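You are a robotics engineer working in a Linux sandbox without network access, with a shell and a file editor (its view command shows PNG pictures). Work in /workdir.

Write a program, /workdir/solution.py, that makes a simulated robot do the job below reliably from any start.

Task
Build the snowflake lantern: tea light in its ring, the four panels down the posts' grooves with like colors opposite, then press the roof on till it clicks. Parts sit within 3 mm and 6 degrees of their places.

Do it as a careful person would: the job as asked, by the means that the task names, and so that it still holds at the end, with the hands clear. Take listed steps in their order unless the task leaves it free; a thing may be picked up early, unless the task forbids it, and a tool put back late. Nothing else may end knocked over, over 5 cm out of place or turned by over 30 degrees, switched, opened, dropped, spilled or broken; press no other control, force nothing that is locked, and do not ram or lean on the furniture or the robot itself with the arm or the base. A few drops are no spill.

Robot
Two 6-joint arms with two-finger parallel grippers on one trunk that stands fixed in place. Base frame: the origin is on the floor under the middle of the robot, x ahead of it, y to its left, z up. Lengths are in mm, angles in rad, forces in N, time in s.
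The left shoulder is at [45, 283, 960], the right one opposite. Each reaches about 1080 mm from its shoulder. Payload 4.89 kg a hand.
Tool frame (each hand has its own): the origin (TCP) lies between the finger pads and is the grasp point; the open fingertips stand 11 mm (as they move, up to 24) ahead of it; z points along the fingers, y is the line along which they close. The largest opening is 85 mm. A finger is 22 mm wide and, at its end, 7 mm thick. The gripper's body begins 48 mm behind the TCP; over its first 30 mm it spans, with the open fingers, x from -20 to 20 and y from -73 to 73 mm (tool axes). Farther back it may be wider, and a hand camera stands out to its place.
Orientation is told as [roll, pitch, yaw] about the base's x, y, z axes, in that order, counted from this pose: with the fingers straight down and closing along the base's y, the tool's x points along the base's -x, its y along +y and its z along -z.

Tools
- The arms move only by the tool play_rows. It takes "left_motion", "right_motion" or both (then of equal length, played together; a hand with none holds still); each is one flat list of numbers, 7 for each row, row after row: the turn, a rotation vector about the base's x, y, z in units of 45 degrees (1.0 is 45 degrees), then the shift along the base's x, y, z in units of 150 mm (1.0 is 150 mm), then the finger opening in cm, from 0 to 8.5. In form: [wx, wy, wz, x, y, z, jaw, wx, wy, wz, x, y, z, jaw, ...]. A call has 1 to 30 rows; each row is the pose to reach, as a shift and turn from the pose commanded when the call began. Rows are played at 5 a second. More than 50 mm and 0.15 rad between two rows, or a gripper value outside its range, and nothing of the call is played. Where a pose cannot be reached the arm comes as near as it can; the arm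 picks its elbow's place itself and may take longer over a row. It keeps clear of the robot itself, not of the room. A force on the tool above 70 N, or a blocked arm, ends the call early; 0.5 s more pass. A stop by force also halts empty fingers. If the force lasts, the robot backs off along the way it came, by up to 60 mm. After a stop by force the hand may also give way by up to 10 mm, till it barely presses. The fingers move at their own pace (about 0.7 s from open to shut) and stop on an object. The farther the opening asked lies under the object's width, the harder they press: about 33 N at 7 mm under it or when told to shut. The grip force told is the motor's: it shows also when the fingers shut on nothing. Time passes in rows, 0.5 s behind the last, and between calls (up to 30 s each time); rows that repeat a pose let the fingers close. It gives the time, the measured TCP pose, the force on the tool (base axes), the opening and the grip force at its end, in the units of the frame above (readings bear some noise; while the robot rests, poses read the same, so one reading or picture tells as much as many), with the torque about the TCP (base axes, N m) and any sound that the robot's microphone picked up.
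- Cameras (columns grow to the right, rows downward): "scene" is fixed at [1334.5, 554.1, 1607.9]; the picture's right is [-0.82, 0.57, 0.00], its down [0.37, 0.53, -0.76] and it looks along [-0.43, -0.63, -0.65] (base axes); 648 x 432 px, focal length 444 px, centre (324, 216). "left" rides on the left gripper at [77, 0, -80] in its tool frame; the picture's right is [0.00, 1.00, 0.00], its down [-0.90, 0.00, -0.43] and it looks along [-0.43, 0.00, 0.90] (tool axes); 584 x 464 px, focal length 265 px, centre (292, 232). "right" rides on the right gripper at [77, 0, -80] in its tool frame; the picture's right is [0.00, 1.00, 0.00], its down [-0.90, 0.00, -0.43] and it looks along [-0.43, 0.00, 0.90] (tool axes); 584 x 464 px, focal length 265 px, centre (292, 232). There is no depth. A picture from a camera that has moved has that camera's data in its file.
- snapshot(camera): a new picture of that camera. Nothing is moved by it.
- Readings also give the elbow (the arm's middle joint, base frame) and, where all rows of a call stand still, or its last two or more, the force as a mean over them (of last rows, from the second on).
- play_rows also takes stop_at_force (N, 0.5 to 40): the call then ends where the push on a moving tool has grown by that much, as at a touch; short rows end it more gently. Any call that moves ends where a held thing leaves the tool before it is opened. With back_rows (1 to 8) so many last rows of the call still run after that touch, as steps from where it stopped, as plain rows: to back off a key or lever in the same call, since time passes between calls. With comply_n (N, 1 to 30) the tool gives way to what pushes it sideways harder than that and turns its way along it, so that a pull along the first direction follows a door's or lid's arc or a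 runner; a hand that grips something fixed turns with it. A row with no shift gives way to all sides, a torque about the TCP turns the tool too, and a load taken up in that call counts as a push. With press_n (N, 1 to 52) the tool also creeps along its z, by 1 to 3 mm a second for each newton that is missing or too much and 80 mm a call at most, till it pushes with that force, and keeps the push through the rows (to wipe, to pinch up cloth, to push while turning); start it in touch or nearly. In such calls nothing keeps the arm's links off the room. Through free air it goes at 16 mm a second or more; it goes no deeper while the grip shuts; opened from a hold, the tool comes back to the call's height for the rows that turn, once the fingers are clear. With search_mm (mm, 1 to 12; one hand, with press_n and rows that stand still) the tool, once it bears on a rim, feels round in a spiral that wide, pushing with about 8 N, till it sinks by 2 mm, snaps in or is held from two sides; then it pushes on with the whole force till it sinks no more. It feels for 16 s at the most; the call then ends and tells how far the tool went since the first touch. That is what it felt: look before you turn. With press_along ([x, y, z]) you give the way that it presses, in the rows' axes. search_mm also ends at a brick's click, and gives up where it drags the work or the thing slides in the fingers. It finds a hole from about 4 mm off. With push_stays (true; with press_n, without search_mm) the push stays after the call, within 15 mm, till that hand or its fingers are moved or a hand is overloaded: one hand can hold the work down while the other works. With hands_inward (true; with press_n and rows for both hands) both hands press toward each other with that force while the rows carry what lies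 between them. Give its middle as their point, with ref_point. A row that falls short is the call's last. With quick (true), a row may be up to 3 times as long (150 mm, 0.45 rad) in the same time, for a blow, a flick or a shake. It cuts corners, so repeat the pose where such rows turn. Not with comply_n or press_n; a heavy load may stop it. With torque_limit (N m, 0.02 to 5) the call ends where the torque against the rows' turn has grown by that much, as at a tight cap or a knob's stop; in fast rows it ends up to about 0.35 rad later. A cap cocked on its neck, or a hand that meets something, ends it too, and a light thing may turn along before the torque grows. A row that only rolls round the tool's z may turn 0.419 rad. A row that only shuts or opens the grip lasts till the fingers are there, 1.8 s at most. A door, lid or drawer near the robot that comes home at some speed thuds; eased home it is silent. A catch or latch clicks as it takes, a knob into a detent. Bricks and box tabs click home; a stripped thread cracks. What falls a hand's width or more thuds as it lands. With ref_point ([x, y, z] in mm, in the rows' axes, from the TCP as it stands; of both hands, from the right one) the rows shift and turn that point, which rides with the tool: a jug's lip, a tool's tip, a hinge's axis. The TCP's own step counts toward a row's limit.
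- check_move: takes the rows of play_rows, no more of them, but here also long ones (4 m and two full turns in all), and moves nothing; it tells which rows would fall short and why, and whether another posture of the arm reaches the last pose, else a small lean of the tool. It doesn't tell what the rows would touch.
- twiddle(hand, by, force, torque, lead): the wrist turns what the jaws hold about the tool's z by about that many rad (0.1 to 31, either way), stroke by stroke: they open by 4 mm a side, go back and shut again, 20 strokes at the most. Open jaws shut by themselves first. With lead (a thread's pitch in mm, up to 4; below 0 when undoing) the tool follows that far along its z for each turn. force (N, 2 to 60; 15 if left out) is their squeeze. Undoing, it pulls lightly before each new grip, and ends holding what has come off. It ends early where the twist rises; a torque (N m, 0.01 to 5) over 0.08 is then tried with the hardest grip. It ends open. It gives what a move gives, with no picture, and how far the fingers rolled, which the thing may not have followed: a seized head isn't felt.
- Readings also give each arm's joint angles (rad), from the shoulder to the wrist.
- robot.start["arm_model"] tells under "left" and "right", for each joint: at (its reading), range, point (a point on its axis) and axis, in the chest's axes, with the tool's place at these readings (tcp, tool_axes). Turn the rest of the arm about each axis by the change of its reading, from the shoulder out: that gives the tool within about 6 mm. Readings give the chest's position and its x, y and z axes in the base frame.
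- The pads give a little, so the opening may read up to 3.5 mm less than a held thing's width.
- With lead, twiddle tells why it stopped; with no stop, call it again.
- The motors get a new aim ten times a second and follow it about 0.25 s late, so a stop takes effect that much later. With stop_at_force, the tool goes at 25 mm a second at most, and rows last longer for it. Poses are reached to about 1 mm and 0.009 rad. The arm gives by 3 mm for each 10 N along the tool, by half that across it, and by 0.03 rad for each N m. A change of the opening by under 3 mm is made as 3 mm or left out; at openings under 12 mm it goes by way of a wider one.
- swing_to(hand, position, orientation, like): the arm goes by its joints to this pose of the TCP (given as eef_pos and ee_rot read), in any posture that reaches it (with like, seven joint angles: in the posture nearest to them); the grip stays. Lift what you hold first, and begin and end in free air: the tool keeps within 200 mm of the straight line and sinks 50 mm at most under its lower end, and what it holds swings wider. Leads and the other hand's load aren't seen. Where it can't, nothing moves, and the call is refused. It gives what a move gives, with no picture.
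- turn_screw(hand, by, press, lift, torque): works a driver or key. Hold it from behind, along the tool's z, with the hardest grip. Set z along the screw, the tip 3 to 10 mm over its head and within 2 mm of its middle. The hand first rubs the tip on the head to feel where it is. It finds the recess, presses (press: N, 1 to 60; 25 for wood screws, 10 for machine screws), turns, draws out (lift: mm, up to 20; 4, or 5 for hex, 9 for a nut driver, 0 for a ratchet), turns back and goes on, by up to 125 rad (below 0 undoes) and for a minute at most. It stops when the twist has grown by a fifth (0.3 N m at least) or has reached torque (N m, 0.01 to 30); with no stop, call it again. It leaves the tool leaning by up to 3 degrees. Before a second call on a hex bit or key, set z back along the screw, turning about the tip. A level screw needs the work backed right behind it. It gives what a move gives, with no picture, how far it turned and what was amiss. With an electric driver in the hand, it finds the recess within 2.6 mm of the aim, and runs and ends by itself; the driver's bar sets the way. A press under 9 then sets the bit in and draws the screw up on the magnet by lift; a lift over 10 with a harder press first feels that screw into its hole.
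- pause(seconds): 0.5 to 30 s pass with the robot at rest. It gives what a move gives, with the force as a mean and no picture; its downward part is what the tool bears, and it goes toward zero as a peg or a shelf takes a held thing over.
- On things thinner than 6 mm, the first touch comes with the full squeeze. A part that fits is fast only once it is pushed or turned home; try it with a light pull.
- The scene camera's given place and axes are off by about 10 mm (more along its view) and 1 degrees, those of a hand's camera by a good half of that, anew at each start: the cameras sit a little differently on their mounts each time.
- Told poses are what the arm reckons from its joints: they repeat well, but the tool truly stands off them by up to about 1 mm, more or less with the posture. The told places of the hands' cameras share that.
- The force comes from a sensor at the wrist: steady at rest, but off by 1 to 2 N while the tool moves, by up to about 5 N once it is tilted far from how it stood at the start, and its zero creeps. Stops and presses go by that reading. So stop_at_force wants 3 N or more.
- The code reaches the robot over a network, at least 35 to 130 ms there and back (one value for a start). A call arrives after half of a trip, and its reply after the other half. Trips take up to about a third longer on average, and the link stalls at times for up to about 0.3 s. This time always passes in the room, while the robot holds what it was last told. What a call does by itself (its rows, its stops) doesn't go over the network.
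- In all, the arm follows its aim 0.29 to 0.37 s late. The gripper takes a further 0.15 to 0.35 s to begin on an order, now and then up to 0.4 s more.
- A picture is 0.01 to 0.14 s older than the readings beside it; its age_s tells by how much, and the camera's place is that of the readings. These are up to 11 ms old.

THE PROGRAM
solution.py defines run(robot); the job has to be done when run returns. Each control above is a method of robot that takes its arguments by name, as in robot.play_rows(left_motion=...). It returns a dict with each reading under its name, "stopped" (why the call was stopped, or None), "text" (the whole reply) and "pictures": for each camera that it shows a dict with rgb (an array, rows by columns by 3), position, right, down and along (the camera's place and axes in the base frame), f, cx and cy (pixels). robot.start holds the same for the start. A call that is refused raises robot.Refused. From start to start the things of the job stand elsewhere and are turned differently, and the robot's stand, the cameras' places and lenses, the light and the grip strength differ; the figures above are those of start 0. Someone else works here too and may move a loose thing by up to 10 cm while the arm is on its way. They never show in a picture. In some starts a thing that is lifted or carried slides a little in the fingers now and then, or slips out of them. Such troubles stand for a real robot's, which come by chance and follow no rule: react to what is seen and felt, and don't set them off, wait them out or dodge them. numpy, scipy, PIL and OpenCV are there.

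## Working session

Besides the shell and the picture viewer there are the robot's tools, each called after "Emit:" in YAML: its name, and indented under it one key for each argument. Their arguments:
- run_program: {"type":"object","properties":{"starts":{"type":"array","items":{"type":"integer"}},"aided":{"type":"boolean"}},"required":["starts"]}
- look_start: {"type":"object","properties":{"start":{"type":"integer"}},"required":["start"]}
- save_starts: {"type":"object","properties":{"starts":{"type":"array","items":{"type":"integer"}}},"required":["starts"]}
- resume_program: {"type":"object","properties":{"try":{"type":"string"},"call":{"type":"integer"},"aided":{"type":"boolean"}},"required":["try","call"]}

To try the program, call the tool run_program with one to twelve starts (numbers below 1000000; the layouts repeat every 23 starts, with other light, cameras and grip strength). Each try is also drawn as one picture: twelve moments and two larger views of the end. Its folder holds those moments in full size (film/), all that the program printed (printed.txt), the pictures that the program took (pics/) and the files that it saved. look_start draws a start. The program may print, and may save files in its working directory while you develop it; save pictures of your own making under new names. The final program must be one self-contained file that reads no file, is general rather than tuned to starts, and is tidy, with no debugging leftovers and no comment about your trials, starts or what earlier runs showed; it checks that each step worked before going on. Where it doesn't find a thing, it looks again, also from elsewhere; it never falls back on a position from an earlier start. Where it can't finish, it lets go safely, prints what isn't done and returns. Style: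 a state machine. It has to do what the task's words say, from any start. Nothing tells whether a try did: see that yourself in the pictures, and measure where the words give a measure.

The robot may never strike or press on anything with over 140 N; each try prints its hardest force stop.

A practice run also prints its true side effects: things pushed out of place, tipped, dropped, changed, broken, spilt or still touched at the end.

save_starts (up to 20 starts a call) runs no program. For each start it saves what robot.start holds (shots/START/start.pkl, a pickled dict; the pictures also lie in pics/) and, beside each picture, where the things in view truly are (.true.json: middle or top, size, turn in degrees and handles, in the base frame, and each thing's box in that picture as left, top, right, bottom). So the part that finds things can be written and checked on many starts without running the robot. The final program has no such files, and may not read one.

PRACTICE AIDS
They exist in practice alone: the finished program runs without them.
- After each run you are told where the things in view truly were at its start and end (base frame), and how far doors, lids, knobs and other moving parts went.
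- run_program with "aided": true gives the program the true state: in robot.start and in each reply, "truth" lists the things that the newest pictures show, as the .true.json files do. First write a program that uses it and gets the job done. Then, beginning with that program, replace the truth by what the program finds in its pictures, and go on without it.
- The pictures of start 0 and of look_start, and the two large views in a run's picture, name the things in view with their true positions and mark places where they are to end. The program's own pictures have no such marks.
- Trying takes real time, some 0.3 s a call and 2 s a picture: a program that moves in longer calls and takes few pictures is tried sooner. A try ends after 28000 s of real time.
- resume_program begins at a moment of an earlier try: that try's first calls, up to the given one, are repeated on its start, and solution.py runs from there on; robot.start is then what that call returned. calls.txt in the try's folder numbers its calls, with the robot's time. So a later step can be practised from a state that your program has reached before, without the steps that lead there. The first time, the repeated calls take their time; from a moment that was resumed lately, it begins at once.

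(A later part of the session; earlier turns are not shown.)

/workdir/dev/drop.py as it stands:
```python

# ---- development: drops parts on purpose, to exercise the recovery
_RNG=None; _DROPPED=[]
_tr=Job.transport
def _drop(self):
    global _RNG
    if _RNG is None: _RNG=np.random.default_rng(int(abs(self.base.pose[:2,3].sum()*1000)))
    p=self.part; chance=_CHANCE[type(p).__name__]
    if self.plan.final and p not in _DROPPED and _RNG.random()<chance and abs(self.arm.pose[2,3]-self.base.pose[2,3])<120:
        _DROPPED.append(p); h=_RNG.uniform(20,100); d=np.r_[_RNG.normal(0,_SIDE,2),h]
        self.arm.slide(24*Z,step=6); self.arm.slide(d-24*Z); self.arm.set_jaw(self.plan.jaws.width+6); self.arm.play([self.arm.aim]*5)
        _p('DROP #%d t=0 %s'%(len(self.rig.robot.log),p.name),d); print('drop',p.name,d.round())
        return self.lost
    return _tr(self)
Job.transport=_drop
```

Emit:
run_program:
  starts: [163,164,165,166,167,168,169,170]

```text
start 163: the program ran to its end; ended at 366 s after 202 calls; force stops 0; side effects: none; picture: runs/027_start163/film.png
truly, at the start (base frame, mm): battery tea light middle [724.0, 10.0, 822.0], turned -49.0 degrees; red lantern panel middle [794.0, 172.0, 856.0], turned -90.0 degrees; green lantern panel middle [882.0, 172.0, 856.0], turned -90.0 degrees; red lantern panel middle [882.0, 64.0, 856.0], turned -90.0 degrees; green lantern panel middle [794.0, 64.0, 856.0], turned -90.0 degrees; lantern roof middle [885.0, -291.0, 837.0], turned 81.0 degrees; lantern base middle [838.0, -50.0, 862.0], turned -90.0 degrees; lantern project board middle [838.0, -50.0, 812.0], turned -90.0 degrees
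truly, at the end (base frame, mm): green lantern panel middle [837.0, -10.0, 868.0], turned 0.0 degrees; red lantern panel middle [796.0, -51.0, 868.0], turned -90.0 degrees; green lantern panel middle [838.0, -92.0, 868.0], turned 0.0 degrees; lantern roof middle [837.0, -51.0, 938.0], turned 90.0 degrees
drop roof 35.0
The lantern is built.
t=366 calls=203 {'find': 1, 'approach': 7, 'lost': 1}

start 164: the program ran to its end; ended at 495 s after 263 calls; force stops 0; side effects: none; picture: runs/027_start164/film.png
truly, at the start (base frame, mm): battery tea light middle [892.0, -139.0, 824.0], turned 74.0 degrees; red lantern panel middle [744.0, 172.0, 856.0], turned -90.0 degrees; green lantern panel middle [832.0, 172.0, 856.0], turned -90.0 degrees; red lantern panel middle [832.0, 64.0, 856.0], turned -90.0 degrees; green lantern panel middle [744.0, 64.0, 856.0], turned -90.0 degrees; lantern roof middle [843.0, -265.0, 837.0], turned -81.0 degrees; large acrylic block middle [955.0, 225.0, 806.0], turned -82.0 degrees; lantern base middle [788.0, -50.0, 862.0], turned -90.0 degrees; white background card middle [970.0, 350.0, 800.0], turned -94.0 degrees; lantern project board middle [788.0, -50.0, 812.0], turned -90.0 degrees
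truly, at the end (base frame, mm): red lantern panel middle [829.0, -50.0, 868.0], turned -90.0 degrees; green lantern panel middle [788.0, -9.0, 868.0], turned -180.0 degrees; red lantern panel middle [747.0, -50.0, 868.0], turned 90.0 degrees; green lantern panel middle [788.0, -91.0, 868.0], turned 0.0 degrees; lantern roof middle [788.0, -50.0, 938.0], turned -90.0 degrees
drop tea light 48.0
drop green panel 1.0
The lantern is built.
t=496 calls=264 {'find': 3, 'approach': 10, 'lost': 2}

start 165: the program ran to its end; ended at 576 s after 305 calls; force stops 0; side effects: none; picture: runs/027_start165/film.png
truly, at the start (base frame, mm): battery tea light middle [930.0, -194.0, 826.0], turned -50.0 degrees; red lantern panel middle [794.0, 72.0, 856.0], turned -90.0 degrees; green lantern panel middle [882.0, 72.0, 856.0], turned -90.0 degrees; red lantern panel middle [882.0, -36.0, 856.0], turned -90.0 degrees; green lantern panel middle [794.0, -36.0, 856.0], turned -90.0 degrees; lantern roof middle [802.0, -386.0, 837.0], turned -132.0 degrees; lantern base middle [838.0, -150.0, 862.0], turned -90.0 degrees; lantern project board middle [838.0, -150.0, 812.0], turned -90.0 degrees
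truly, at the end (base frame, mm): green lantern panel middle [838.0, -109.0, 868.0], turned 0.0 degrees; red lantern panel middle [797.0, -150.0, 868.0], turned -90.0 degrees; green lantern panel middle [838.0, -191.0, 868.0], turned 0.0 degrees; lantern roof middle [838.0, -150.0, 938.0], turned -90.0 degrees
drop red panel 2.0
drop red panel 46.0
The lantern is built.
t=576 calls=306 {'find': 3, 'approach': 11, 'lost': 2, 'pick_up': 2}

start 166: the program ran to its end; ended at 514 s after 228 calls; force stops 0; side effects: lantern light on the floor; picture: runs/027_start166/film.png
truly, at the start (base frame, mm): battery tea light middle [727.0, -14.0, 822.0], turned 158.0 degrees; red lantern panel middle [794.0, 222.0, 856.0], turned -90.0 degrees; green lantern panel middle [882.0, 222.0, 856.0], turned -90.0 degrees; red lantern panel middle [882.0, 114.0, 856.0], turned -90.0 degrees; green lantern panel middle [794.0, 114.0, 856.0], turned -90.0 degrees; lantern roof middle [881.0, -269.0, 837.0], turned 24.0 degrees; lantern base middle [838.0, 0.0, 862.0], turned -90.0 degrees; lantern project board middle [838.0, 0.0, 812.0], turned -90.0 degrees
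truly, at the end (base frame, mm): red lantern panel middle [794.0, 222.0, 856.0], turned -90.0 degrees; green lantern panel middle [882.0, 222.0, 856.0], turned -90.0 degrees; red lantern panel middle [882.0, 114.0, 856.0], turned -90.0 degrees; green lantern panel middle [794.0, 114.0, 856.0], turned -90.0 degrees; lantern roof middle [881.0, -269.0, 837.0], turned 24.0 degrees
truly, parts that move: star punch button slides from 0 (shut) to 8 (open) mm: -0 at the start, -0 to -0 on the way, -0 at the end; die press crank turns from 0 (shut) to 1440 (open) degrees: 0 at the start, 0 to 0 on the way, 0 at the end
drop tea light 41.0
The tea light was not found.
The tea light was not found.
The tea light was not found.
Not built in: tea light, green panel, red panel, red panel, green panel, roof
t=514 calls=229 {'find': 5, 'approach': 1, 'lost': 1}

start 167: the program ran to its end; ended at 413 s after 205 calls; force stops 0; side effects: none; picture: runs/027_start167/film.png
truly, at the start (base frame, mm): battery tea light middle [702.0, -113.0, 826.0], turned -110.0 degrees; red lantern panel middle [744.0, 222.0, 856.0], turned -90.0 degrees; green lantern panel middle [832.0, 222.0, 856.0], turned -90.0 degrees; red lantern panel middle [832.0, 114.0, 856.0], turned -90.0 degrees; green lantern panel middle [744.0, 114.0, 856.0], turned -90.0 degrees; lantern roof middle [766.0, -273.0, 837.0], turned 69.0 degrees; large acrylic block middle [955.0, 275.0, 806.0], turned -82.0 degrees; white background card middle [970.0, 400.0, 800.0], turned -94.0 degrees; lantern base middle [788.0, 0.0, 862.0], turned -90.0 degrees; lantern project board middle [788.0, 0.0, 812.0], turned -90.0 degrees; art brush middle [915.0, 620.0, 805.0], turned -88.0 degrees
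truly, at the end (base frame, mm): battery tea light middle [788.0, 0.0, 838.0], turned -110.0 degrees; red lantern panel middle [787.0, 165.0, 840.0], turned -67.0 degrees; green lantern panel middle [789.0, 41.0, 868.0], turned 0.0 degrees; red lantern panel middle [829.0, 0.0, 868.0], turned 90.0 degrees; green lantern panel middle [788.0, -41.0, 868.0], turned 180.0 degrees; lantern roof middle [766.0, -273.0, 837.0], turned 69.0 degrees
drop tea light 57.0
drop red panel 26.0
No hand can take the red panel where it seems to lie.
No hand can take the red panel where it seems to lie.
No hand can take the red panel where it seems to lie.
No hand can take the red panel where it seems to lie.
No hand can take the red panel where it seems to lie.
No hand can take the red panel where it seems to lie.
Not built in: red panel, roof
t=413 calls=206 {'find': 8, 'approach': 12, 'lost': 2}

start 168: the program ran to its end; ended at 1107 s after 647 calls; force stops 0; side effects: none; picture: runs/027_start168/film.png
truly, at the start (base frame, mm): battery tea light middle [726.0, -168.0, 822.0], turned 151.0 degrees; red lantern panel middle [794.0, 222.0, 856.0], turned -90.0 degrees; green lantern panel middle [882.0, 222.0, 856.0], turned -90.0 degrees; red lantern panel middle [882.0, 114.0, 856.0], turned -90.0 degrees; green lantern panel middle [794.0, 114.0, 856.0], turned -90.0 degrees; lantern roof middle [928.0, -179.0, 837.0], turned 70.0 degrees
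truly, at the end (base frame, mm): red lantern panel middle [837.0, -41.0, 868.0], turned 179.0 degrees; green lantern panel middle [879.0, 0.0, 868.0], turned -91.0 degrees; red lantern panel middle [839.0, 41.0, 868.0], turned 179.0 degrees; green lantern panel middle [797.0, 1.0, 868.0], turned -90.0 degrees; lantern roof middle [864.0, -96.0, 869.0], turned 78.0 degrees
truly, parts that move: die press crank turns from 0 (shut) to 1440 (open) degrees: 0 at the start, 0 to 0 on the way, 0 at the end; star punch button slides from 0 (shut) to 8 (open) mm: -0 at the start, -0 to -0 on the way, -0 at the end
drop red panel 26.0
drop roof 51.0
The roof was not found.
The roof was not found.
The roof was not found.
The roof was not found.
Not built in: roof
t=1107 calls=648 {'find': 8, 'approach': 10, 'back_off': 15, 'lost': 3, 'pick_up': 2, 'put_back': 1}

start 169: the program ran to its end; ended at 626 s after 332 calls; force stops 0; side effects: none; picture: runs/027_start169/film.png
truly, at the start (base frame, mm): battery tea light middle [750.0, -209.0, 826.0], turned 58.0 degrees; red lantern panel middle [794.0, 172.0, 856.0], turned -90.0 degrees; green lantern panel middle [882.0, 172.0, 856.0], turned -90.0 degrees; red lantern panel middle [882.0, 64.0, 856.0], turned -90.0 degrees; green lantern panel middle [794.0, 64.0, 856.0], turned -90.0 degrees; lantern roof middle [874.0, -198.0, 837.0], turned 14.0 degrees; lantern base middle [838.0, -50.0, 862.0], turned -90.0 degrees
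truly, at the end (base frame, mm): red lantern panel middle [797.0, -51.0, 868.0], turned -90.0 degrees; green lantern panel middle [838.0, -9.0, 868.0], turned 0.0 degrees; red lantern panel middle [880.0, -50.0, 868.0], turned -90.0 degrees; green lantern panel middle [838.0, -91.0, 868.0], turned -180.0 degrees; lantern roof middle [838.0, -50.0, 938.0], turned 0.0 degrees
drop red panel 17.0
drop green panel 7.0
The lantern is built.
t=626 calls=333 {'find': 7, 'approach': 13, 'lost': 6, 'pick_up': 6}

start 170: the program ran to its end; ended at 444 s after 229 calls; force stops 0; side effects: none; picture: runs/027_start170/film.png
truly, at the start (base frame, mm): battery tea light middle [732.0, -21.0, 823.0], turned -21.0 degrees; red lantern panel middle [794.0, 72.0, 856.0], turned -90.0 degrees; green lantern panel middle [882.0, 72.0, 856.0], turned -90.0 degrees; red lantern panel middle [882.0, -36.0, 856.0], turned -90.0 degrees; green lantern panel middle [794.0, -36.0, 856.0], turned -90.0 degrees; lantern roof middle [866.0, -440.0, 836.0], turned -14.0 degrees; lantern base middle [838.0, -150.0, 862.0], turned -90.0 degrees; lantern project board middle [838.0, -150.0, 812.0], turned -90.0 degrees
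truly, at the end (base frame, mm): red lantern panel middle [797.0, -150.0, 868.0], turned 90.0 degrees; green lantern panel middle [838.0, -109.0, 868.0], turned 0.0 degrees; lantern roof middle [838.0, -150.0, 938.0], turned 0.0 degrees
drop tea light 27.0
drop roof 49.0
The lantern is built.
t=444 calls=230 {'find': 3, 'approach': 9, 'lost': 2}
```

```bash
cd /workdir; grep -H "held thing left" runs/0{09,1[0-49],2[01267]}_*/trace.txt 2>/dev/null | cut -c1-90; for s in 168 169; do sed -n '/^DROP/,$p' runs/027_start$s/trace.txt | grep -v "conf\|CHOOSE\|base True\|steer True\|lower.*False\|^ALIGN\|^WATCH\|eye\|^TRANSP\|^INSERT\|^FIND\|^INSPECT\|as much as\|the force on the tool ch" | cut -c1-130 | awk '{k=$1; if(k=="BACK_OFF"||k=="measure"||k=="lower"){n++; if(n>9) next} else n=0; print}' | head -64; echo ======; done
```

```text
runs/012_start101/trace.txt:     [call 112] stopped in row 4 (left hand): the held thing l
runs/012_start112/trace.txt:     [call 53] stopped in row 4 (right hand): the held thing l
runs/014_start125/trace.txt:     [call 135] stopped in row 4 (left hand): the held thing l
runs/019_start128/trace.txt:     [call 214] stopped in row 7 (right hand): the held thing 
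runs/019_start134/trace.txt:     [call 287] stopped in row 6 (right hand): the held thing 
runs/021_start143/trace.txt:     [call 128] stopped in row 4 (left hand): the held thing l
runs/022_start158/trace.txt:     [call 35] stopped in row 6 (right hand): the held thing l
runs/026_start158/trace.txt:     [call 221] stopped in row 4 (left hand): the held thing l
runs/026_start160/trace.txt:     [call 76] stopped in row 4 (left hand): the held thing le
runs/027_start169/trace.txt:     [call 191] stopped in row 5 (left hand): the held thing l
runs/027_start169/trace.txt:     [call 206] stopped in row 5 (left hand): the held thing l
runs/027_start169/trace.txt:     [call 222] stopped in row 4 (left hand): the held thing l
runs/027_start169/trace.txt:     [call 238] stopped in row 4 (left hand): the held thing l
DROP #59 t=0 red panel 25.509117460276503
LOST #59 t=120 red panel
   ('red panel', (array([804., 163., 853.]), 15)) 
   ('red panel', (array([804., 163., 855.]), 17)) 
APPROACH #70 t=143 green panel
   plan right c9.3 lean30 z74 final [41. -0.] ('green panel', (array([794., 114., 857.]), 2))
GRASP #73 t=155 green panel
   width 6.7 force [5.1 2.6 3.8]
LOST #77 t=166 green panel
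   ('green panel', (array([792., 115., 856.]), 4)) 
   ('green panel', (array([792., 114., 856.]), 4)) 
APPROACH #87 t=189 green panel
   plan left c9.1 lean30 z74 final [41. -0.] ('green panel', (array([792., 114., 856.]), 4))
GRASP #90 t=202 green panel
   width 4.5 force [-0.4  0.3  0.8]
   measure True hold-plan [-0.8 -0.5  0.7 -0.2  0.1  0. ] base [836.7  -0.8  -0.2]
   measure True hold-plan [-0.8 -0.4  0.7 -0.2  0.3  0.1] base [836.9  -0.8  -0.2]
   lower 88.0 True h=96.4 [-0.1  0.7  1.1]
BACK_OFF #111 t=230 green panel
   measure True hold-plan [-0.8  0.2  1.2 -0.3  0.3  0.1] base [836.7  -0.7  -0.2]
   measure True hold-plan [-0.6 -0.2  0.8 -0.1  0.3  0. ] base [836.5  -0.5  -0.1]
   measure True hold-plan [-0.4  0.4  0.7 -0.2  0.3 -0. ] base [836.5  -0.5  -0.1]
   lower 88.0 True h=96.6 [0.1 0.1 1.4]
BACK_OFF #135 t=249 green panel
PUT_BACK #255 t=361 green panel
   lower 13.0 True h=20.5 [-0.4  0.1  1.9]
BACK_OFF #266 t=382 green panel
   lower 13.0 True h=20.4 [0.  0.5 1.7]
BACK_OFF #268 t=386 green panel
   lower 13.0 True h=20.7 [0.1 0.8 1.7]
BACK_OFF #271 t=390 green panel
   lower 13.0 True h=20.4 [0.  0.4 1.7]
BACK_OFF #283 t=403 green panel
   lower 13.0 True h=20.4 [0.  1.  1.5]
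RELEASE #310 t=433 green panel
   seat False None
   ('red panel', (array([784., 198., 825.]), 71)) 
   ('red panel', (array([785., 198., 825.]), 70)) 
APPROACH #321 t=450 green panel
   plan left c5.3 lean30 z74 final [41. -0.] ('green panel', (array([883., 222., 856.]), 3))
GRASP #323 t=456 green panel
   width 1.9 force [-3.6  1.   0.9]
   measure True hold-plan [-1.8 -0.4  0.9  0.   0.9  0. ] base [837.8  -0.5  -0.3]
   measure True hold-plan [-1.1 -0.4  0.4 -0.   0.9  0. ] base [837.6  -0.3  -0.2]
   lower -5.0 True h=-0.2 [-0.2  0.3  1.8]
RELEASE #342 t=489 green panel
   seat True [-0.   0.2  0.3  0.1  0.2 -0.1]
APPROACH #348 t=500 red panel
   plan left c0.8 lean5 z74 final [ 0. 41.] ('red panel', (array([883., 114., 856.]), 3))
GRASP #350 t=505 red panel
   width 1.9 force [-1.3  0.5  0.4]
   measure True hold-plan [-1.8  0.8  0.5 -0.   0.1  0. ] base [837.9  -0.   -0.2]
   measure True hold-plan [-1.3  0.9  0.2 -0.   0.1  0. ] base [838.1  -0.2  -0.1]
   lower -5.0 True h=0.2 [-0.3  0.6  1.2]
RELEASE #373 t=544 red panel
   seat True [-0.   0.1  0.1  0.   0.1 -0.3]
APPROACH #379 t=556 red panel
   plan right c0.8 lean5 z74 final [ -0. -41.] ('red panel', None)
   ('green panel', (array([736., 118., 809.]), 78)) 
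   ('green panel', (array([737., 117., 810.]), 78)) 
APPROACH #388 t=577 red panel
   plan left c2.5 lean110 z73 rest None ('red panel', (array([785., 198., 825.]), 71))
PICK_UP #390 t=581 red panel
   width 76.0 force [-0.4 -1.3  2.3]
======
DROP #58 t=0 red panel 16.696386731283074
LOST #58 t=117 red panel
   ('red panel', (array([767., 143., 821.]), 68)) 
   ('red panel', (array([770., 143., 820.]), 71)) 
APPROACH #67 t=136 red panel
   plan right c5.3 lean30 z74 final [41. -0.] ('red panel', (array([882.,  64., 857.]), 2))
GRASP #70 t=146 red panel
   width 2.1 force [0.7 0.3 0.5]
   measure True hold-plan [ -0.1  -0.2 -23.8   0.1   0.1  -0. ] base [838.  -50.3   0. ]
   measure True hold-plan [ -0.1  -0.3 -23.5   0.    0.   -0.1] base [838.1 -50.2  -0. ]
   lower -5.0 True h=0.4 [-0.1 -0.2  1.7]
RELEASE #89 t=179 red panel
   seat True [ 0.   0.1  0.4  0.3 -0.4  0.1]
APPROACH #95 t=191 green panel
   plan right c0.2 lean0 z74 final [ -0. -41.] ('green panel', (array([794.,  64., 857.]), 2))
GRASP #97 t=196 green panel
   width 2.1 force [1.2 0.3 0.3]
     [call 104] None | thud
DROP #106 t=0 green panel 6.768437674903155
LOST #106 t=210 green panel
   ('green panel', (array([777.,  66., 823.]), 71)) 
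   ('green panel', (array([777.,  67., 823.]), 71)) 
APPROACH #115 t=230 green panel
   plan left c9.1 lean110 z43 rest None ('green panel', (array([777.,  66., 823.]), 71))
PICK_UP #117 t=236 green panel
   width 75.9 force [-1.8 -0.8  6. ]
HOLD_OUT #121 t=247 green panel
   width 75.9 force [ 2.   2.9 -3.3]
TAKE_OVER #124 t=254 green panel
   width 2.1 force [-0.1  0.6  0.2]
   measure True hold-plan [-0.5  0.3  1.5 -0.1 -0.1 -0. ] base [838.4 -49.8   0. ]
   measure True hold-plan [-0.4  0.2  1.4 -0.  -0.1 -0.1] base [838.3 -49.9  -0. ]
   lower -5.0 True h=4.2 [0.3 0.3 0.5]
RELEASE #147 t=296 green panel
   seat True [-0.  -0.2  0.5 -0.3  0.1  0.4]
APPROACH #153 t=307 green panel
   plan left c1.3 lean10 z74 final [ 0. 41.] ('green panel', (array([883., 172., 857.]), 2))
GRASP #155 t=310 green panel
   width 2.1 force [ 0.6  1.1 -0.6]
   measure True hold-plan [-0.   0.4  0.8 -0.1 -0.2 -0.1] base [837.5 -50.3  -0. ]
   measure True hold-plan [ 0.1  0.5  0.7 -0.  -0.  -0.1] base [837.6 -50.5  -0. ]
   lower -5.0 True h=0.1 [0.6 0.6 0.9]
RELEASE #172 t=344 green panel
   seat True [-0.  -0.   0.5  0.  -0.3  0. ]
APPROACH #178 t=356 red panel
   plan left c0.4 lean110 z43 rest None ('red panel', None)
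   ('red panel', (array([758., 152., 818.]), 72)) 
   ('red panel', (array([758., 151., 816.]), 72)) 
APPROACH #186 t=372 red panel
   plan left c0.7 lean110 z53 rest None ('red panel', (array([758., 151., 817.]), 72))
PICK_UP #188 t=374 red panel
   width 75.9 force [1.3 0.3 0.5]
HOLD_OUT #191 t=382 red panel
     [call 191] stopped in row 5 (left hand): the held thing left the tool; the commanded pose is now the  | None
   width 74.4 force [1.2 0.9 0.9]
LOST #192 t=384 red panel
   ('red panel', (array([760., 150., 818.]), 71)) 
   ('red panel', (array([760., 149., 817.]), 71)) 
APPROACH #201 t=401 red panel
   plan left c0.7 lean110 z53 rest None ('red panel', (array([759., 149., 817.]), 71))
PICK_UP #203 t=404 red panel
   width 75.9 force [1.1 0.7 0.9]
HOLD_OUT #206 t=412 red panel
     [call 206] stopped in row 5 (left hand): the held thing left the tool; the commanded pose is now the  | None
======
```

```bash
cd /workdir && wc -l src/*.py && cat dev/build.sh && cat src/g_job.py
```

```text
  309 src/a_geometry.py
  237 src/b_fit.py
   69 src/c_find.py
  155 src/d_arm.py
  332 src/e_parts.py
  187 src/f_plan.py
  426 src/g_job.py
 1715 total
#!/bin/bash
cd /workdir; cat src/*.py dev/rec.py > solution.py
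if [ -n "$1" ]; then echo "_CHANCE=dict(Light=$1,Panel=$2,Roof=$3); _SIDE=$4" >> solution.py; cat dev/drop.py >> solution.py; fi
python3 -m py_compile solution.py && wc -l src/*.py | tail -1


# ---------------------------------------------------------------- the job

SURVEY_PLACES = [(680, 60, 1130), (680, 220, 1130), (600, -100, 1180), (760, 120, 1180)]
SEARCH_PLACES = list(itertools.product((0, -120, 120), (115, 230, 0, -115, -230), [20]))
TRIES_PER_PART = 14
NUDGES = [(0, 0), (0, 0), (0, 0), (0, 0.8), (0, -0.8), (0.8, 0), (-0.8, 0)]
ROLLS = [-0.8, 0, 0.8]  # both fingertips have to reach the ground beside a flat panel


class Job:
    """The state machine. Each state is a method that returns the next one."""

    def __init__(self, robot):
        self.rig, self.scene = Rig(robot), Scene()
        self.arms, self.base = self.rig.arms, self.scene.base
        self.planner = Planner(self.arms, self.scene)
        self.sightings = []
        self.part = self.plan = self.next_plan = None
        self.hold = None  # the part's pose in the tool's frame, while it is held
        self.origin = None  # where it was taken from
        self.sights = defaultdict(list)  # for each place, the sides from which it was searched
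        self.lookouts = []  # from where the held part was watched
        self.tries, self.misses, self.pick_ups = Counter(), 0, 0

    def run(self):
        state = self.survey
        while state:
            try:
                state = state()
            except self.rig.robot.Refused as refusal:
                print("A move was refused:", refusal)
                state = None if state == self.give_up else self.give_up

    # ------------------------------------------------------------ what the states share

    @property
    def arm(self):
        return self.plan.arm

    @property
    def helper(self):
        return self.rig.other(self.plan.arm)

    @property
    def holding(self):
        width, _, shut = self.plan.jaws
        return max(width - 6, shut + 1) < self.arm.opening < width + 3

    @property
    def load(self):
        return self.part, self.hold

    @property
    def seat(self):
        return (self.base if self.plan.final else self.scene.board).pose @ self.plan.seat

    @property
    def mouth(self):
        """How far over its seat the part begins to enter it."""
        return self.part.mouth - self.plan.seat[2, 3] if self.plan.final else self.planner.straight(self.seat) - HOVER

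    @property
    def height(self):
        """How high the held part is over its seat."""
        return (self.arm.pose @ self.hold)[2, 3] - self.seat[2, 3]

    def travel(self, arm, goal, load=None):
        """Moves a hand over everything to the goal, and tells whether it arrived."""
        return not arm.move(*self.planner.route(arm, arm.pose, goal, load))

    def go_home(self, *arms):
        for arm in arms:
            if gap(arm.pose, arm.home)[0] > 20:
                self.travel(arm, arm.home)

    def look_from(self, arm, pose):
        self.go_home(self.rig.other(arm))
        arm.jaw = 85.0
        self.travel(arm, pose)
        return arm.look()

    def look_at(self, target, face, distance):
        """A picture of the target from a new side."""
        sights = self.sights[tuple(np.rint(target / 30))]
        view = self.look_from(*self.planner.vantage(self.part, target, face, distance, sights))
        sights.append(view.eye - target)
        return view

    def over(self, margin):
        """The planned grip, drawn back between the fingers till their tips are so far over the part."""
        tool = self.part.pose @ self.plan.grip
        up = unit(Z - tool[2, 1] * tool[:3, 1])
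        tips = carry(tool, hand_shape(self.plan.jaws.open).corners) @ up
        return shift(up * ((carry(self.part.pose, self.part.shape.corners) @ up).max() - tips.min() + margin)) @ tool

    def shut(self, arrived):
        """Shuts the fingers if they have arrived around the part, and tells whether they hold it."""
        self.hold, self.part.pose = inv(self.arm.pose) @ self.part.pose, None
        if arrived:
            self.arm.set_jaw(self.plan.jaws.shut)
        return self.holding

    def pinch(self):
        """Feels down around the part and takes it; tells whether it is held."""
        goal = self.part.pose @ self.plan.grip
        self.arm.move(self.over(4), step=15)
        return self.shut(not self.arm.move(goal, step=4, stop_at_force=5) and not self.arm.move(goal))

    def withdraw(self):
        """Opens the working hand and takes it straight up."""
        self.arm.set_jaw(self.plan.jaws.open)
        top = raised(self.arm.pose, max(55, self.planner.straight(self.arm.pose @ self.hold)))
        self.arm.move(eased(self.arm, top), self.planner.aloft(self.arm, top))
        self.hold = None

    def measure(self):
        """Finds with both cameras how the part sits in the hand, as seen from the lantern."""
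        part, tool, scene = self.part, self.arm.pose, self.scene
        hold = part.settled(self.hold, self.plan.grip)
        part.pose = tool @ hold
        views = [self.arm.look(), self.helper.look()]
        camera = views[0].pose
        found = scene.follow_base(views) and part.find_in_hand(views, scene, views[0].pose @ inv(camera) @ tool, hold)
        if found:
            self.hold = inv(tool) @ part.aligned(tool @ hold)
        part.pose = None
        return found

    def offset(self, goal):
        """How far aside the corners of the held part's foot are from where they would be at the goal."""
        foot = self.part.shape.corners[self.part.shape.corners[:, 2] == 0]
        return np.abs(carry(inv(goal) @ self.arm.pose @ self.hold, foot) - foot)[:, :2].max()

    def steer(self, goal):
        """Brings the held part to a pose, as closely as the arm can."""
        for attempt in range(12):
            if self.arm.move(goal @ inv(self.hold), step=12, stop_at_force=10) or not self.holding:
                return False
            if self.offset(goal) < 0.3 + 0.03 * attempt:
                break
        return self.offset(goal) < 2

    def lower(self, height, step, force):
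        """Lowers the held part to that height, and tells whether something stopped it before."""
        return self.height > height and bool(self.arm.slide((height - self.height) * Z, step, stop_at_force=force))

    def lift_out(self):
        """Raises the held part straight out of its seat, and on till it is over everything."""
        rise = max(0, self.planner.straight(self.arm.pose @ self.hold))
        if not self.arm.slide(rise * Z, step=6) or self.holding:
            self.arm.move(self.planner.aloft(self.arm, self.arm.aim, self.load))

    def turn_back(self):
        """Lifts the held part clear, and makes the place from which it was taken its seat."""
        self.lift_out()
        self.go_home(self.helper)
        self.plan = self.plan._replace(seat=inv(self.scene.board.pose) @ self.origin, final=False)
        self.misses = 0

    # ------------------------------------------------------------ states

    def survey(self):
        """Finds the lantern on its board."""
        for (x, y, z), arm in itertools.product(SURVEY_PLACES, self.arms):
            arm.move(tool_pose([x, y * arm.side, z], 0, 15))
            view = arm.look()
            for guess in spot_lantern(view):
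                self.sightings = [Sighting(arm, view, guess, True)]
                if self.sightings[0].good:
                    self.base.pose = self.scene.board.pose = calibrate(self.arms, self.sightings, guess)
                    return self.calibrate
            arm.move(arm.home)
        print("The lantern's base was not found.")
        return self.give_up

    def calibrate(self):
        """Looks at the base from many sides, to learn how the cameras are mounted."""
        for arm in self.arms:
            target, bodies = carry(self.base.pose, 45 * Z), [self.base, *fixtures(self.base.pose)]
            poses = [pose for pose in self.planner.viewpoints(arm, target, range(0, 51, 10), [240])
                     if self.planner.roomy(pose, bodies)]
            mine = [seen for seen in self.sightings if seen.arm is arm]
            tried = [seen.view.tool for seen in mine]
            while len(mine) < 4:
                if len(tried) == 8:
                    print("The", arm.name, "camera could not be calibrated.")
                    return self.give_up
                tried.append(max(poses, key=lambda pose: min(gap(pose, other)[1] for other in tried)) if tried
                             else eased(arm, tool_pose(target + [-140, 100 * arm.side, 275], 0, 15)))
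                seen = Sighting(arm, self.look_from(arm, tried[-1]), self.base.pose, len(mine) < 2)
                if seen.good:
                    mine.append(seen)
                    self.sightings.append(seen)
                    self.base.pose = self.scene.board.pose = calibrate(self.arms, self.sightings, self.base.pose)
        return self.take_stock

    def take_stock(self):
        """Finds the parts in the pictures taken so far."""
        scene, views = self.scene, [seen.view for seen in self.sightings]
        for panel, rack in zip(scene.panels, IN_RACKS):
            panel.pose = panel.last = scene.board.pose @ rack
        for panel in scene.panels:
            panel.stand_in(panel.pose, views, scene)
        for part in (scene.roof, scene.light):
            part.spot(views, scene)
        return self.choose

    def choose(self):
        """Takes up the next part: the light, then the panels from the far side on, then the roof."""
        waiting = [part for part in self.scene.parts if part.seat is None]
        if not waiting:
            return self.finish
        unseen = [part for part in waiting if part.pose is None and not self.tries[part]]
        self.part = (unseen or waiting)[0]
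        if not unseen and self.part in self.scene.panels:
            self.planner.share_grooves()
            self.part = max((panel for panel in self.scene.panels if panel.seat is None),
                            key=lambda panel: (panel.pose is None, (self.base.pose @ GROOVES[panel.groove])[0, 3]))
        self.tries[self.part] += 1
        if self.tries[self.part] > TRIES_PER_PART:
            return self.give_up
        return self.find if self.part.pose is None else self.approach

    def find(self):
        """Looks for the part where it was last, and then all over the board."""
        part, board = self.part, self.scene.board.pose
        looks = [(target, Z) for target in carry(board, SEARCH_PLACES)]
        if part.last is not None:
            under = np.r_[carry(part.last, part.middle)[:2], board[2, 3] + part.middle[2]]
            looks.sort(key=lambda look: norm(look[0] - under))
            looks.insert(0, (under, part.last[:3, :3] @ part.face))
        for target, face in looks:
            if part.spot([self.look_at(target, face, 300)], self.scene):
                return self.inspect
        print("The", part.name, "was not found.")
        self.tries[part] += 3
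        return self.choose

    def inspect(self):
        """Makes sure of the part's pose with two pictures from different sides."""
        part, scene = self.part, self.scene
        self.sights.clear()
        views = [self.look_at(part.centre, part.pose[:3, :3] @ part.face, 230) for _ in range(2)]
        if norm(part.centre - self.base.pose[:3, 3]) < 140:
            scene.follow_base(views)
        if part.refit(views, scene, 4) or part.spot(views, scene):
            part.note_seat(self.base)
        return self.choose

    def approach(self):
        """Brings a hand over the part, and checks there that the part is where it was seen."""
        part, planner, before = self.part, self.planner, self.part.pose
        self.plan = planner.plan(part, self.arms) or planner.plan(part, self.arms, False) or planner.plan_pick_up(part)
        if not self.plan:
            print("No hand can take the", part.name, "where it seems to lie.")
            part.forget()
            return self.choose
        self.go_home(self.helper)
        self.arm.jaw = self.plan.jaws.open
        self.travel(self.arm, eased(self.arm, self.over(25)))
        views = [self.arm.look()]
        found_here_again = part.last is not None and part.error(part.last)[0] < 3
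        if part.in_sight(views, self.scene) and not part.refit(views, self.scene, 1) and not found_here_again:
            part.forget()
            return self.choose
        part.pose = self.origin = part.aligned(before)
        self.lookouts, self.misses = [], 0
        return self.pick_up if self.plan.jaws is EDGEWISE else self.grasp

    def grasp(self):
        """Takes the part with the planned grip."""
        return self.transport if self.pinch() else self.lost

    def pick_up(self):
        """Feels down on both sides of a lying panel, and takes it lightly by its edges."""
        self.pick_ups += 1
        goal = self.part.pose @ self.plan.grip @ rotation(ROLLS[self.pick_ups % len(ROLLS)] * X)
        self.arm.move(self.over(4), step=15)
        self.arm.move(raised(goal, -3), step=1, stop_at_force=3)
        return self.hold_out if self.shut(self.arm.pose[2, 3] < goal[2, 3] + 2.5) else self.lost

    def hold_out(self):
        """Lifts the panel by its edges, and holds it out to the other hand."""
        self.lift_out()
        offer, plan = self.planner.plan_hand_over(self.arm, self.helper, self.part, self.hold)
        if self.holding and plan:
            self.travel(self.arm, offer, self.load)
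        if not self.holding:
            return self.lost
        self.next_plan = plan
        return self.take_over if plan else self.put_back

    def take_over(self):
        """The other hand pinches the panel's upper end; only then the first one lets go."""
        part, giver, taker, giving = self.part, self.arm, self.helper, self.plan
        held = inv(giver.pose) @ part.upright(giver.pose @ self.hold)
        self.plan = self.next_plan
        for _ in range(3):
            part.pose, taker.jaw = giver.pose @ held, self.plan.jaws.open
            taker.move(self.over(25))
            if not part.find_in_hand([giver.look(), taker.look()], self.scene, giver.pose, held):
                part.pose = giver.pose @ held
            retreat = self.over(25)
            if not taker.move(retreat, step=15) and self.pinch():
                giver.set_jaw(85.0)
                giver.move(giver.aim @ shift(-50 * Z), step=15)
                self.go_home(giver)
                return self.transport
            taker.set_jaw(self.plan.jaws.open)
            taker.move(retreat, step=15)
        self.plan, self.hold, part.pose = giving, inv(giving.grip), None
        return self.put_back

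    def transport(self):
        """Lifts the part and takes it over its seat."""
        self.lift_out()
        if self.holding:
            self.travel(self.arm, self.planner.aloft(self.arm, self.seat @ self.plan.grip, self.load), self.load)
        if not self.holding:
            return self.lost
        return self.watch if self.plan.final else self.align

    def watch(self):
        """Brings the other hand to a new place from which it sees the part enter its seat."""
        self.go_home(self.helper)
        self.lookouts.append(self.planner.lookout(self.helper, self.plan, self.part, self.lookouts))
        self.helper.jaw = 85.0
        self.travel(self.helper, self.lookouts[-1])
        return self.align

    def align(self):
        """Measures and corrects till the part is right over the mouth of its seat."""
        for _ in range(5):
            if not self.holding or (self.plan.final and not self.measure()):
                break
            seat = self.seat @ shift(*NUDGES[self.misses], 0)
            goal, entry = raised(seat, self.mouth + HOVER), raised(seat, self.planner.straight(seat))
            if self.offset(goal) < 0.7 and abs(self.height - self.mouth - HOVER) < 2:
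                return self.insert
            over_posts = goal[2, 3] + 10 < entry[2, 3] < seat[2, 3] + self.height
            if (over_posts and not self.steer(entry)) or not self.steer(goal):
                break
        return self.back_off

    def insert(self):
        """Feels the part into the mouth of its seat, and lowers it till it rests."""
        touched = self.lower(max(self.mouth - 7, -3), 0.8, 4) or self.lower(5, 4, 10)
        if not touched:
            self.lower(-5, 0.8, 4)
        if not self.holding or self.height > 4.5:
            return self.back_off
        return self.press if self.part is self.scene.roof and self.plan.final else self.release

    def back_off(self):
        """Takes the part out again for another try."""
        if not self.holding:
            return self.lost
        self.misses += 1
        if self.misses == len(NUDGES) and not self.plan.final:
            self.lower(-5, 2, 4)
            return self.release
        if self.misses == len(NUDGES):
            return self.put_back
        if self.plan.final and self.misses % 2 == 0:
            self.lift_out()
            return self.watch
        self.arm.slide(max(0, self.mouth + HOVER + 2 - self.height) * Z, step=5)
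        return self.align

    def put_back(self):
        """Returns the part to where it was, to begin anew with it."""
        self.turn_back()
        return self.transport

    def press(self):
        """Presses the roof down till it clicks."""
        self.rig.clicked = False
        for force in (28, 38, 48):
            self.arm.play([self.arm.aim] * 12, press_n=force, press_along=[0, 0, -1])
            if self.rig.clicked:
                return self.release
        return self.back_off

    def release(self):
        """Lets go, and checks with both cameras that the part has stayed in its seat."""
        part = self.part
        part.pose = self.seat
        self.withdraw()
        views = [arm.look() for arm in self.arms]
        if self.plan.final and self.scene.follow_base(views):
            part.pose = self.seat
        if part.refit(views, self.scene, 1):
            part.note_seat(self.base)
        else:
            part.forget()
        self.go_home(self.helper, self.arm)
        return self.choose

    def lost(self):
        """The hand is empty where it should hold the part."""
        self.part.pose = self.arm.pose @ self.hold
        self.part.forget()
        self.withdraw()
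        self.go_home(self.helper, self.arm)
        return self.choose

    def finish(self):
        self.go_home(*self.arms)
        print("The lantern is built.")

    def give_up(self):
        """Puts back what is held, takes the hands away and tells what is left."""
        if self.hold is not None:
            self.turn_back()
            if self.holding and self.travel(self.arm, raised(self.seat, self.mouth) @ inv(self.hold), self.load):
                self.lower(-5, 1, 4)
            self.withdraw()
        if self.base.pose is not None:
            self.go_home(*self.arms)
        print("Not built in:", ", ".join(part.name for part in self.scene.parts if part.seat is None))


def run(robot):
    Job(robot).run()
```

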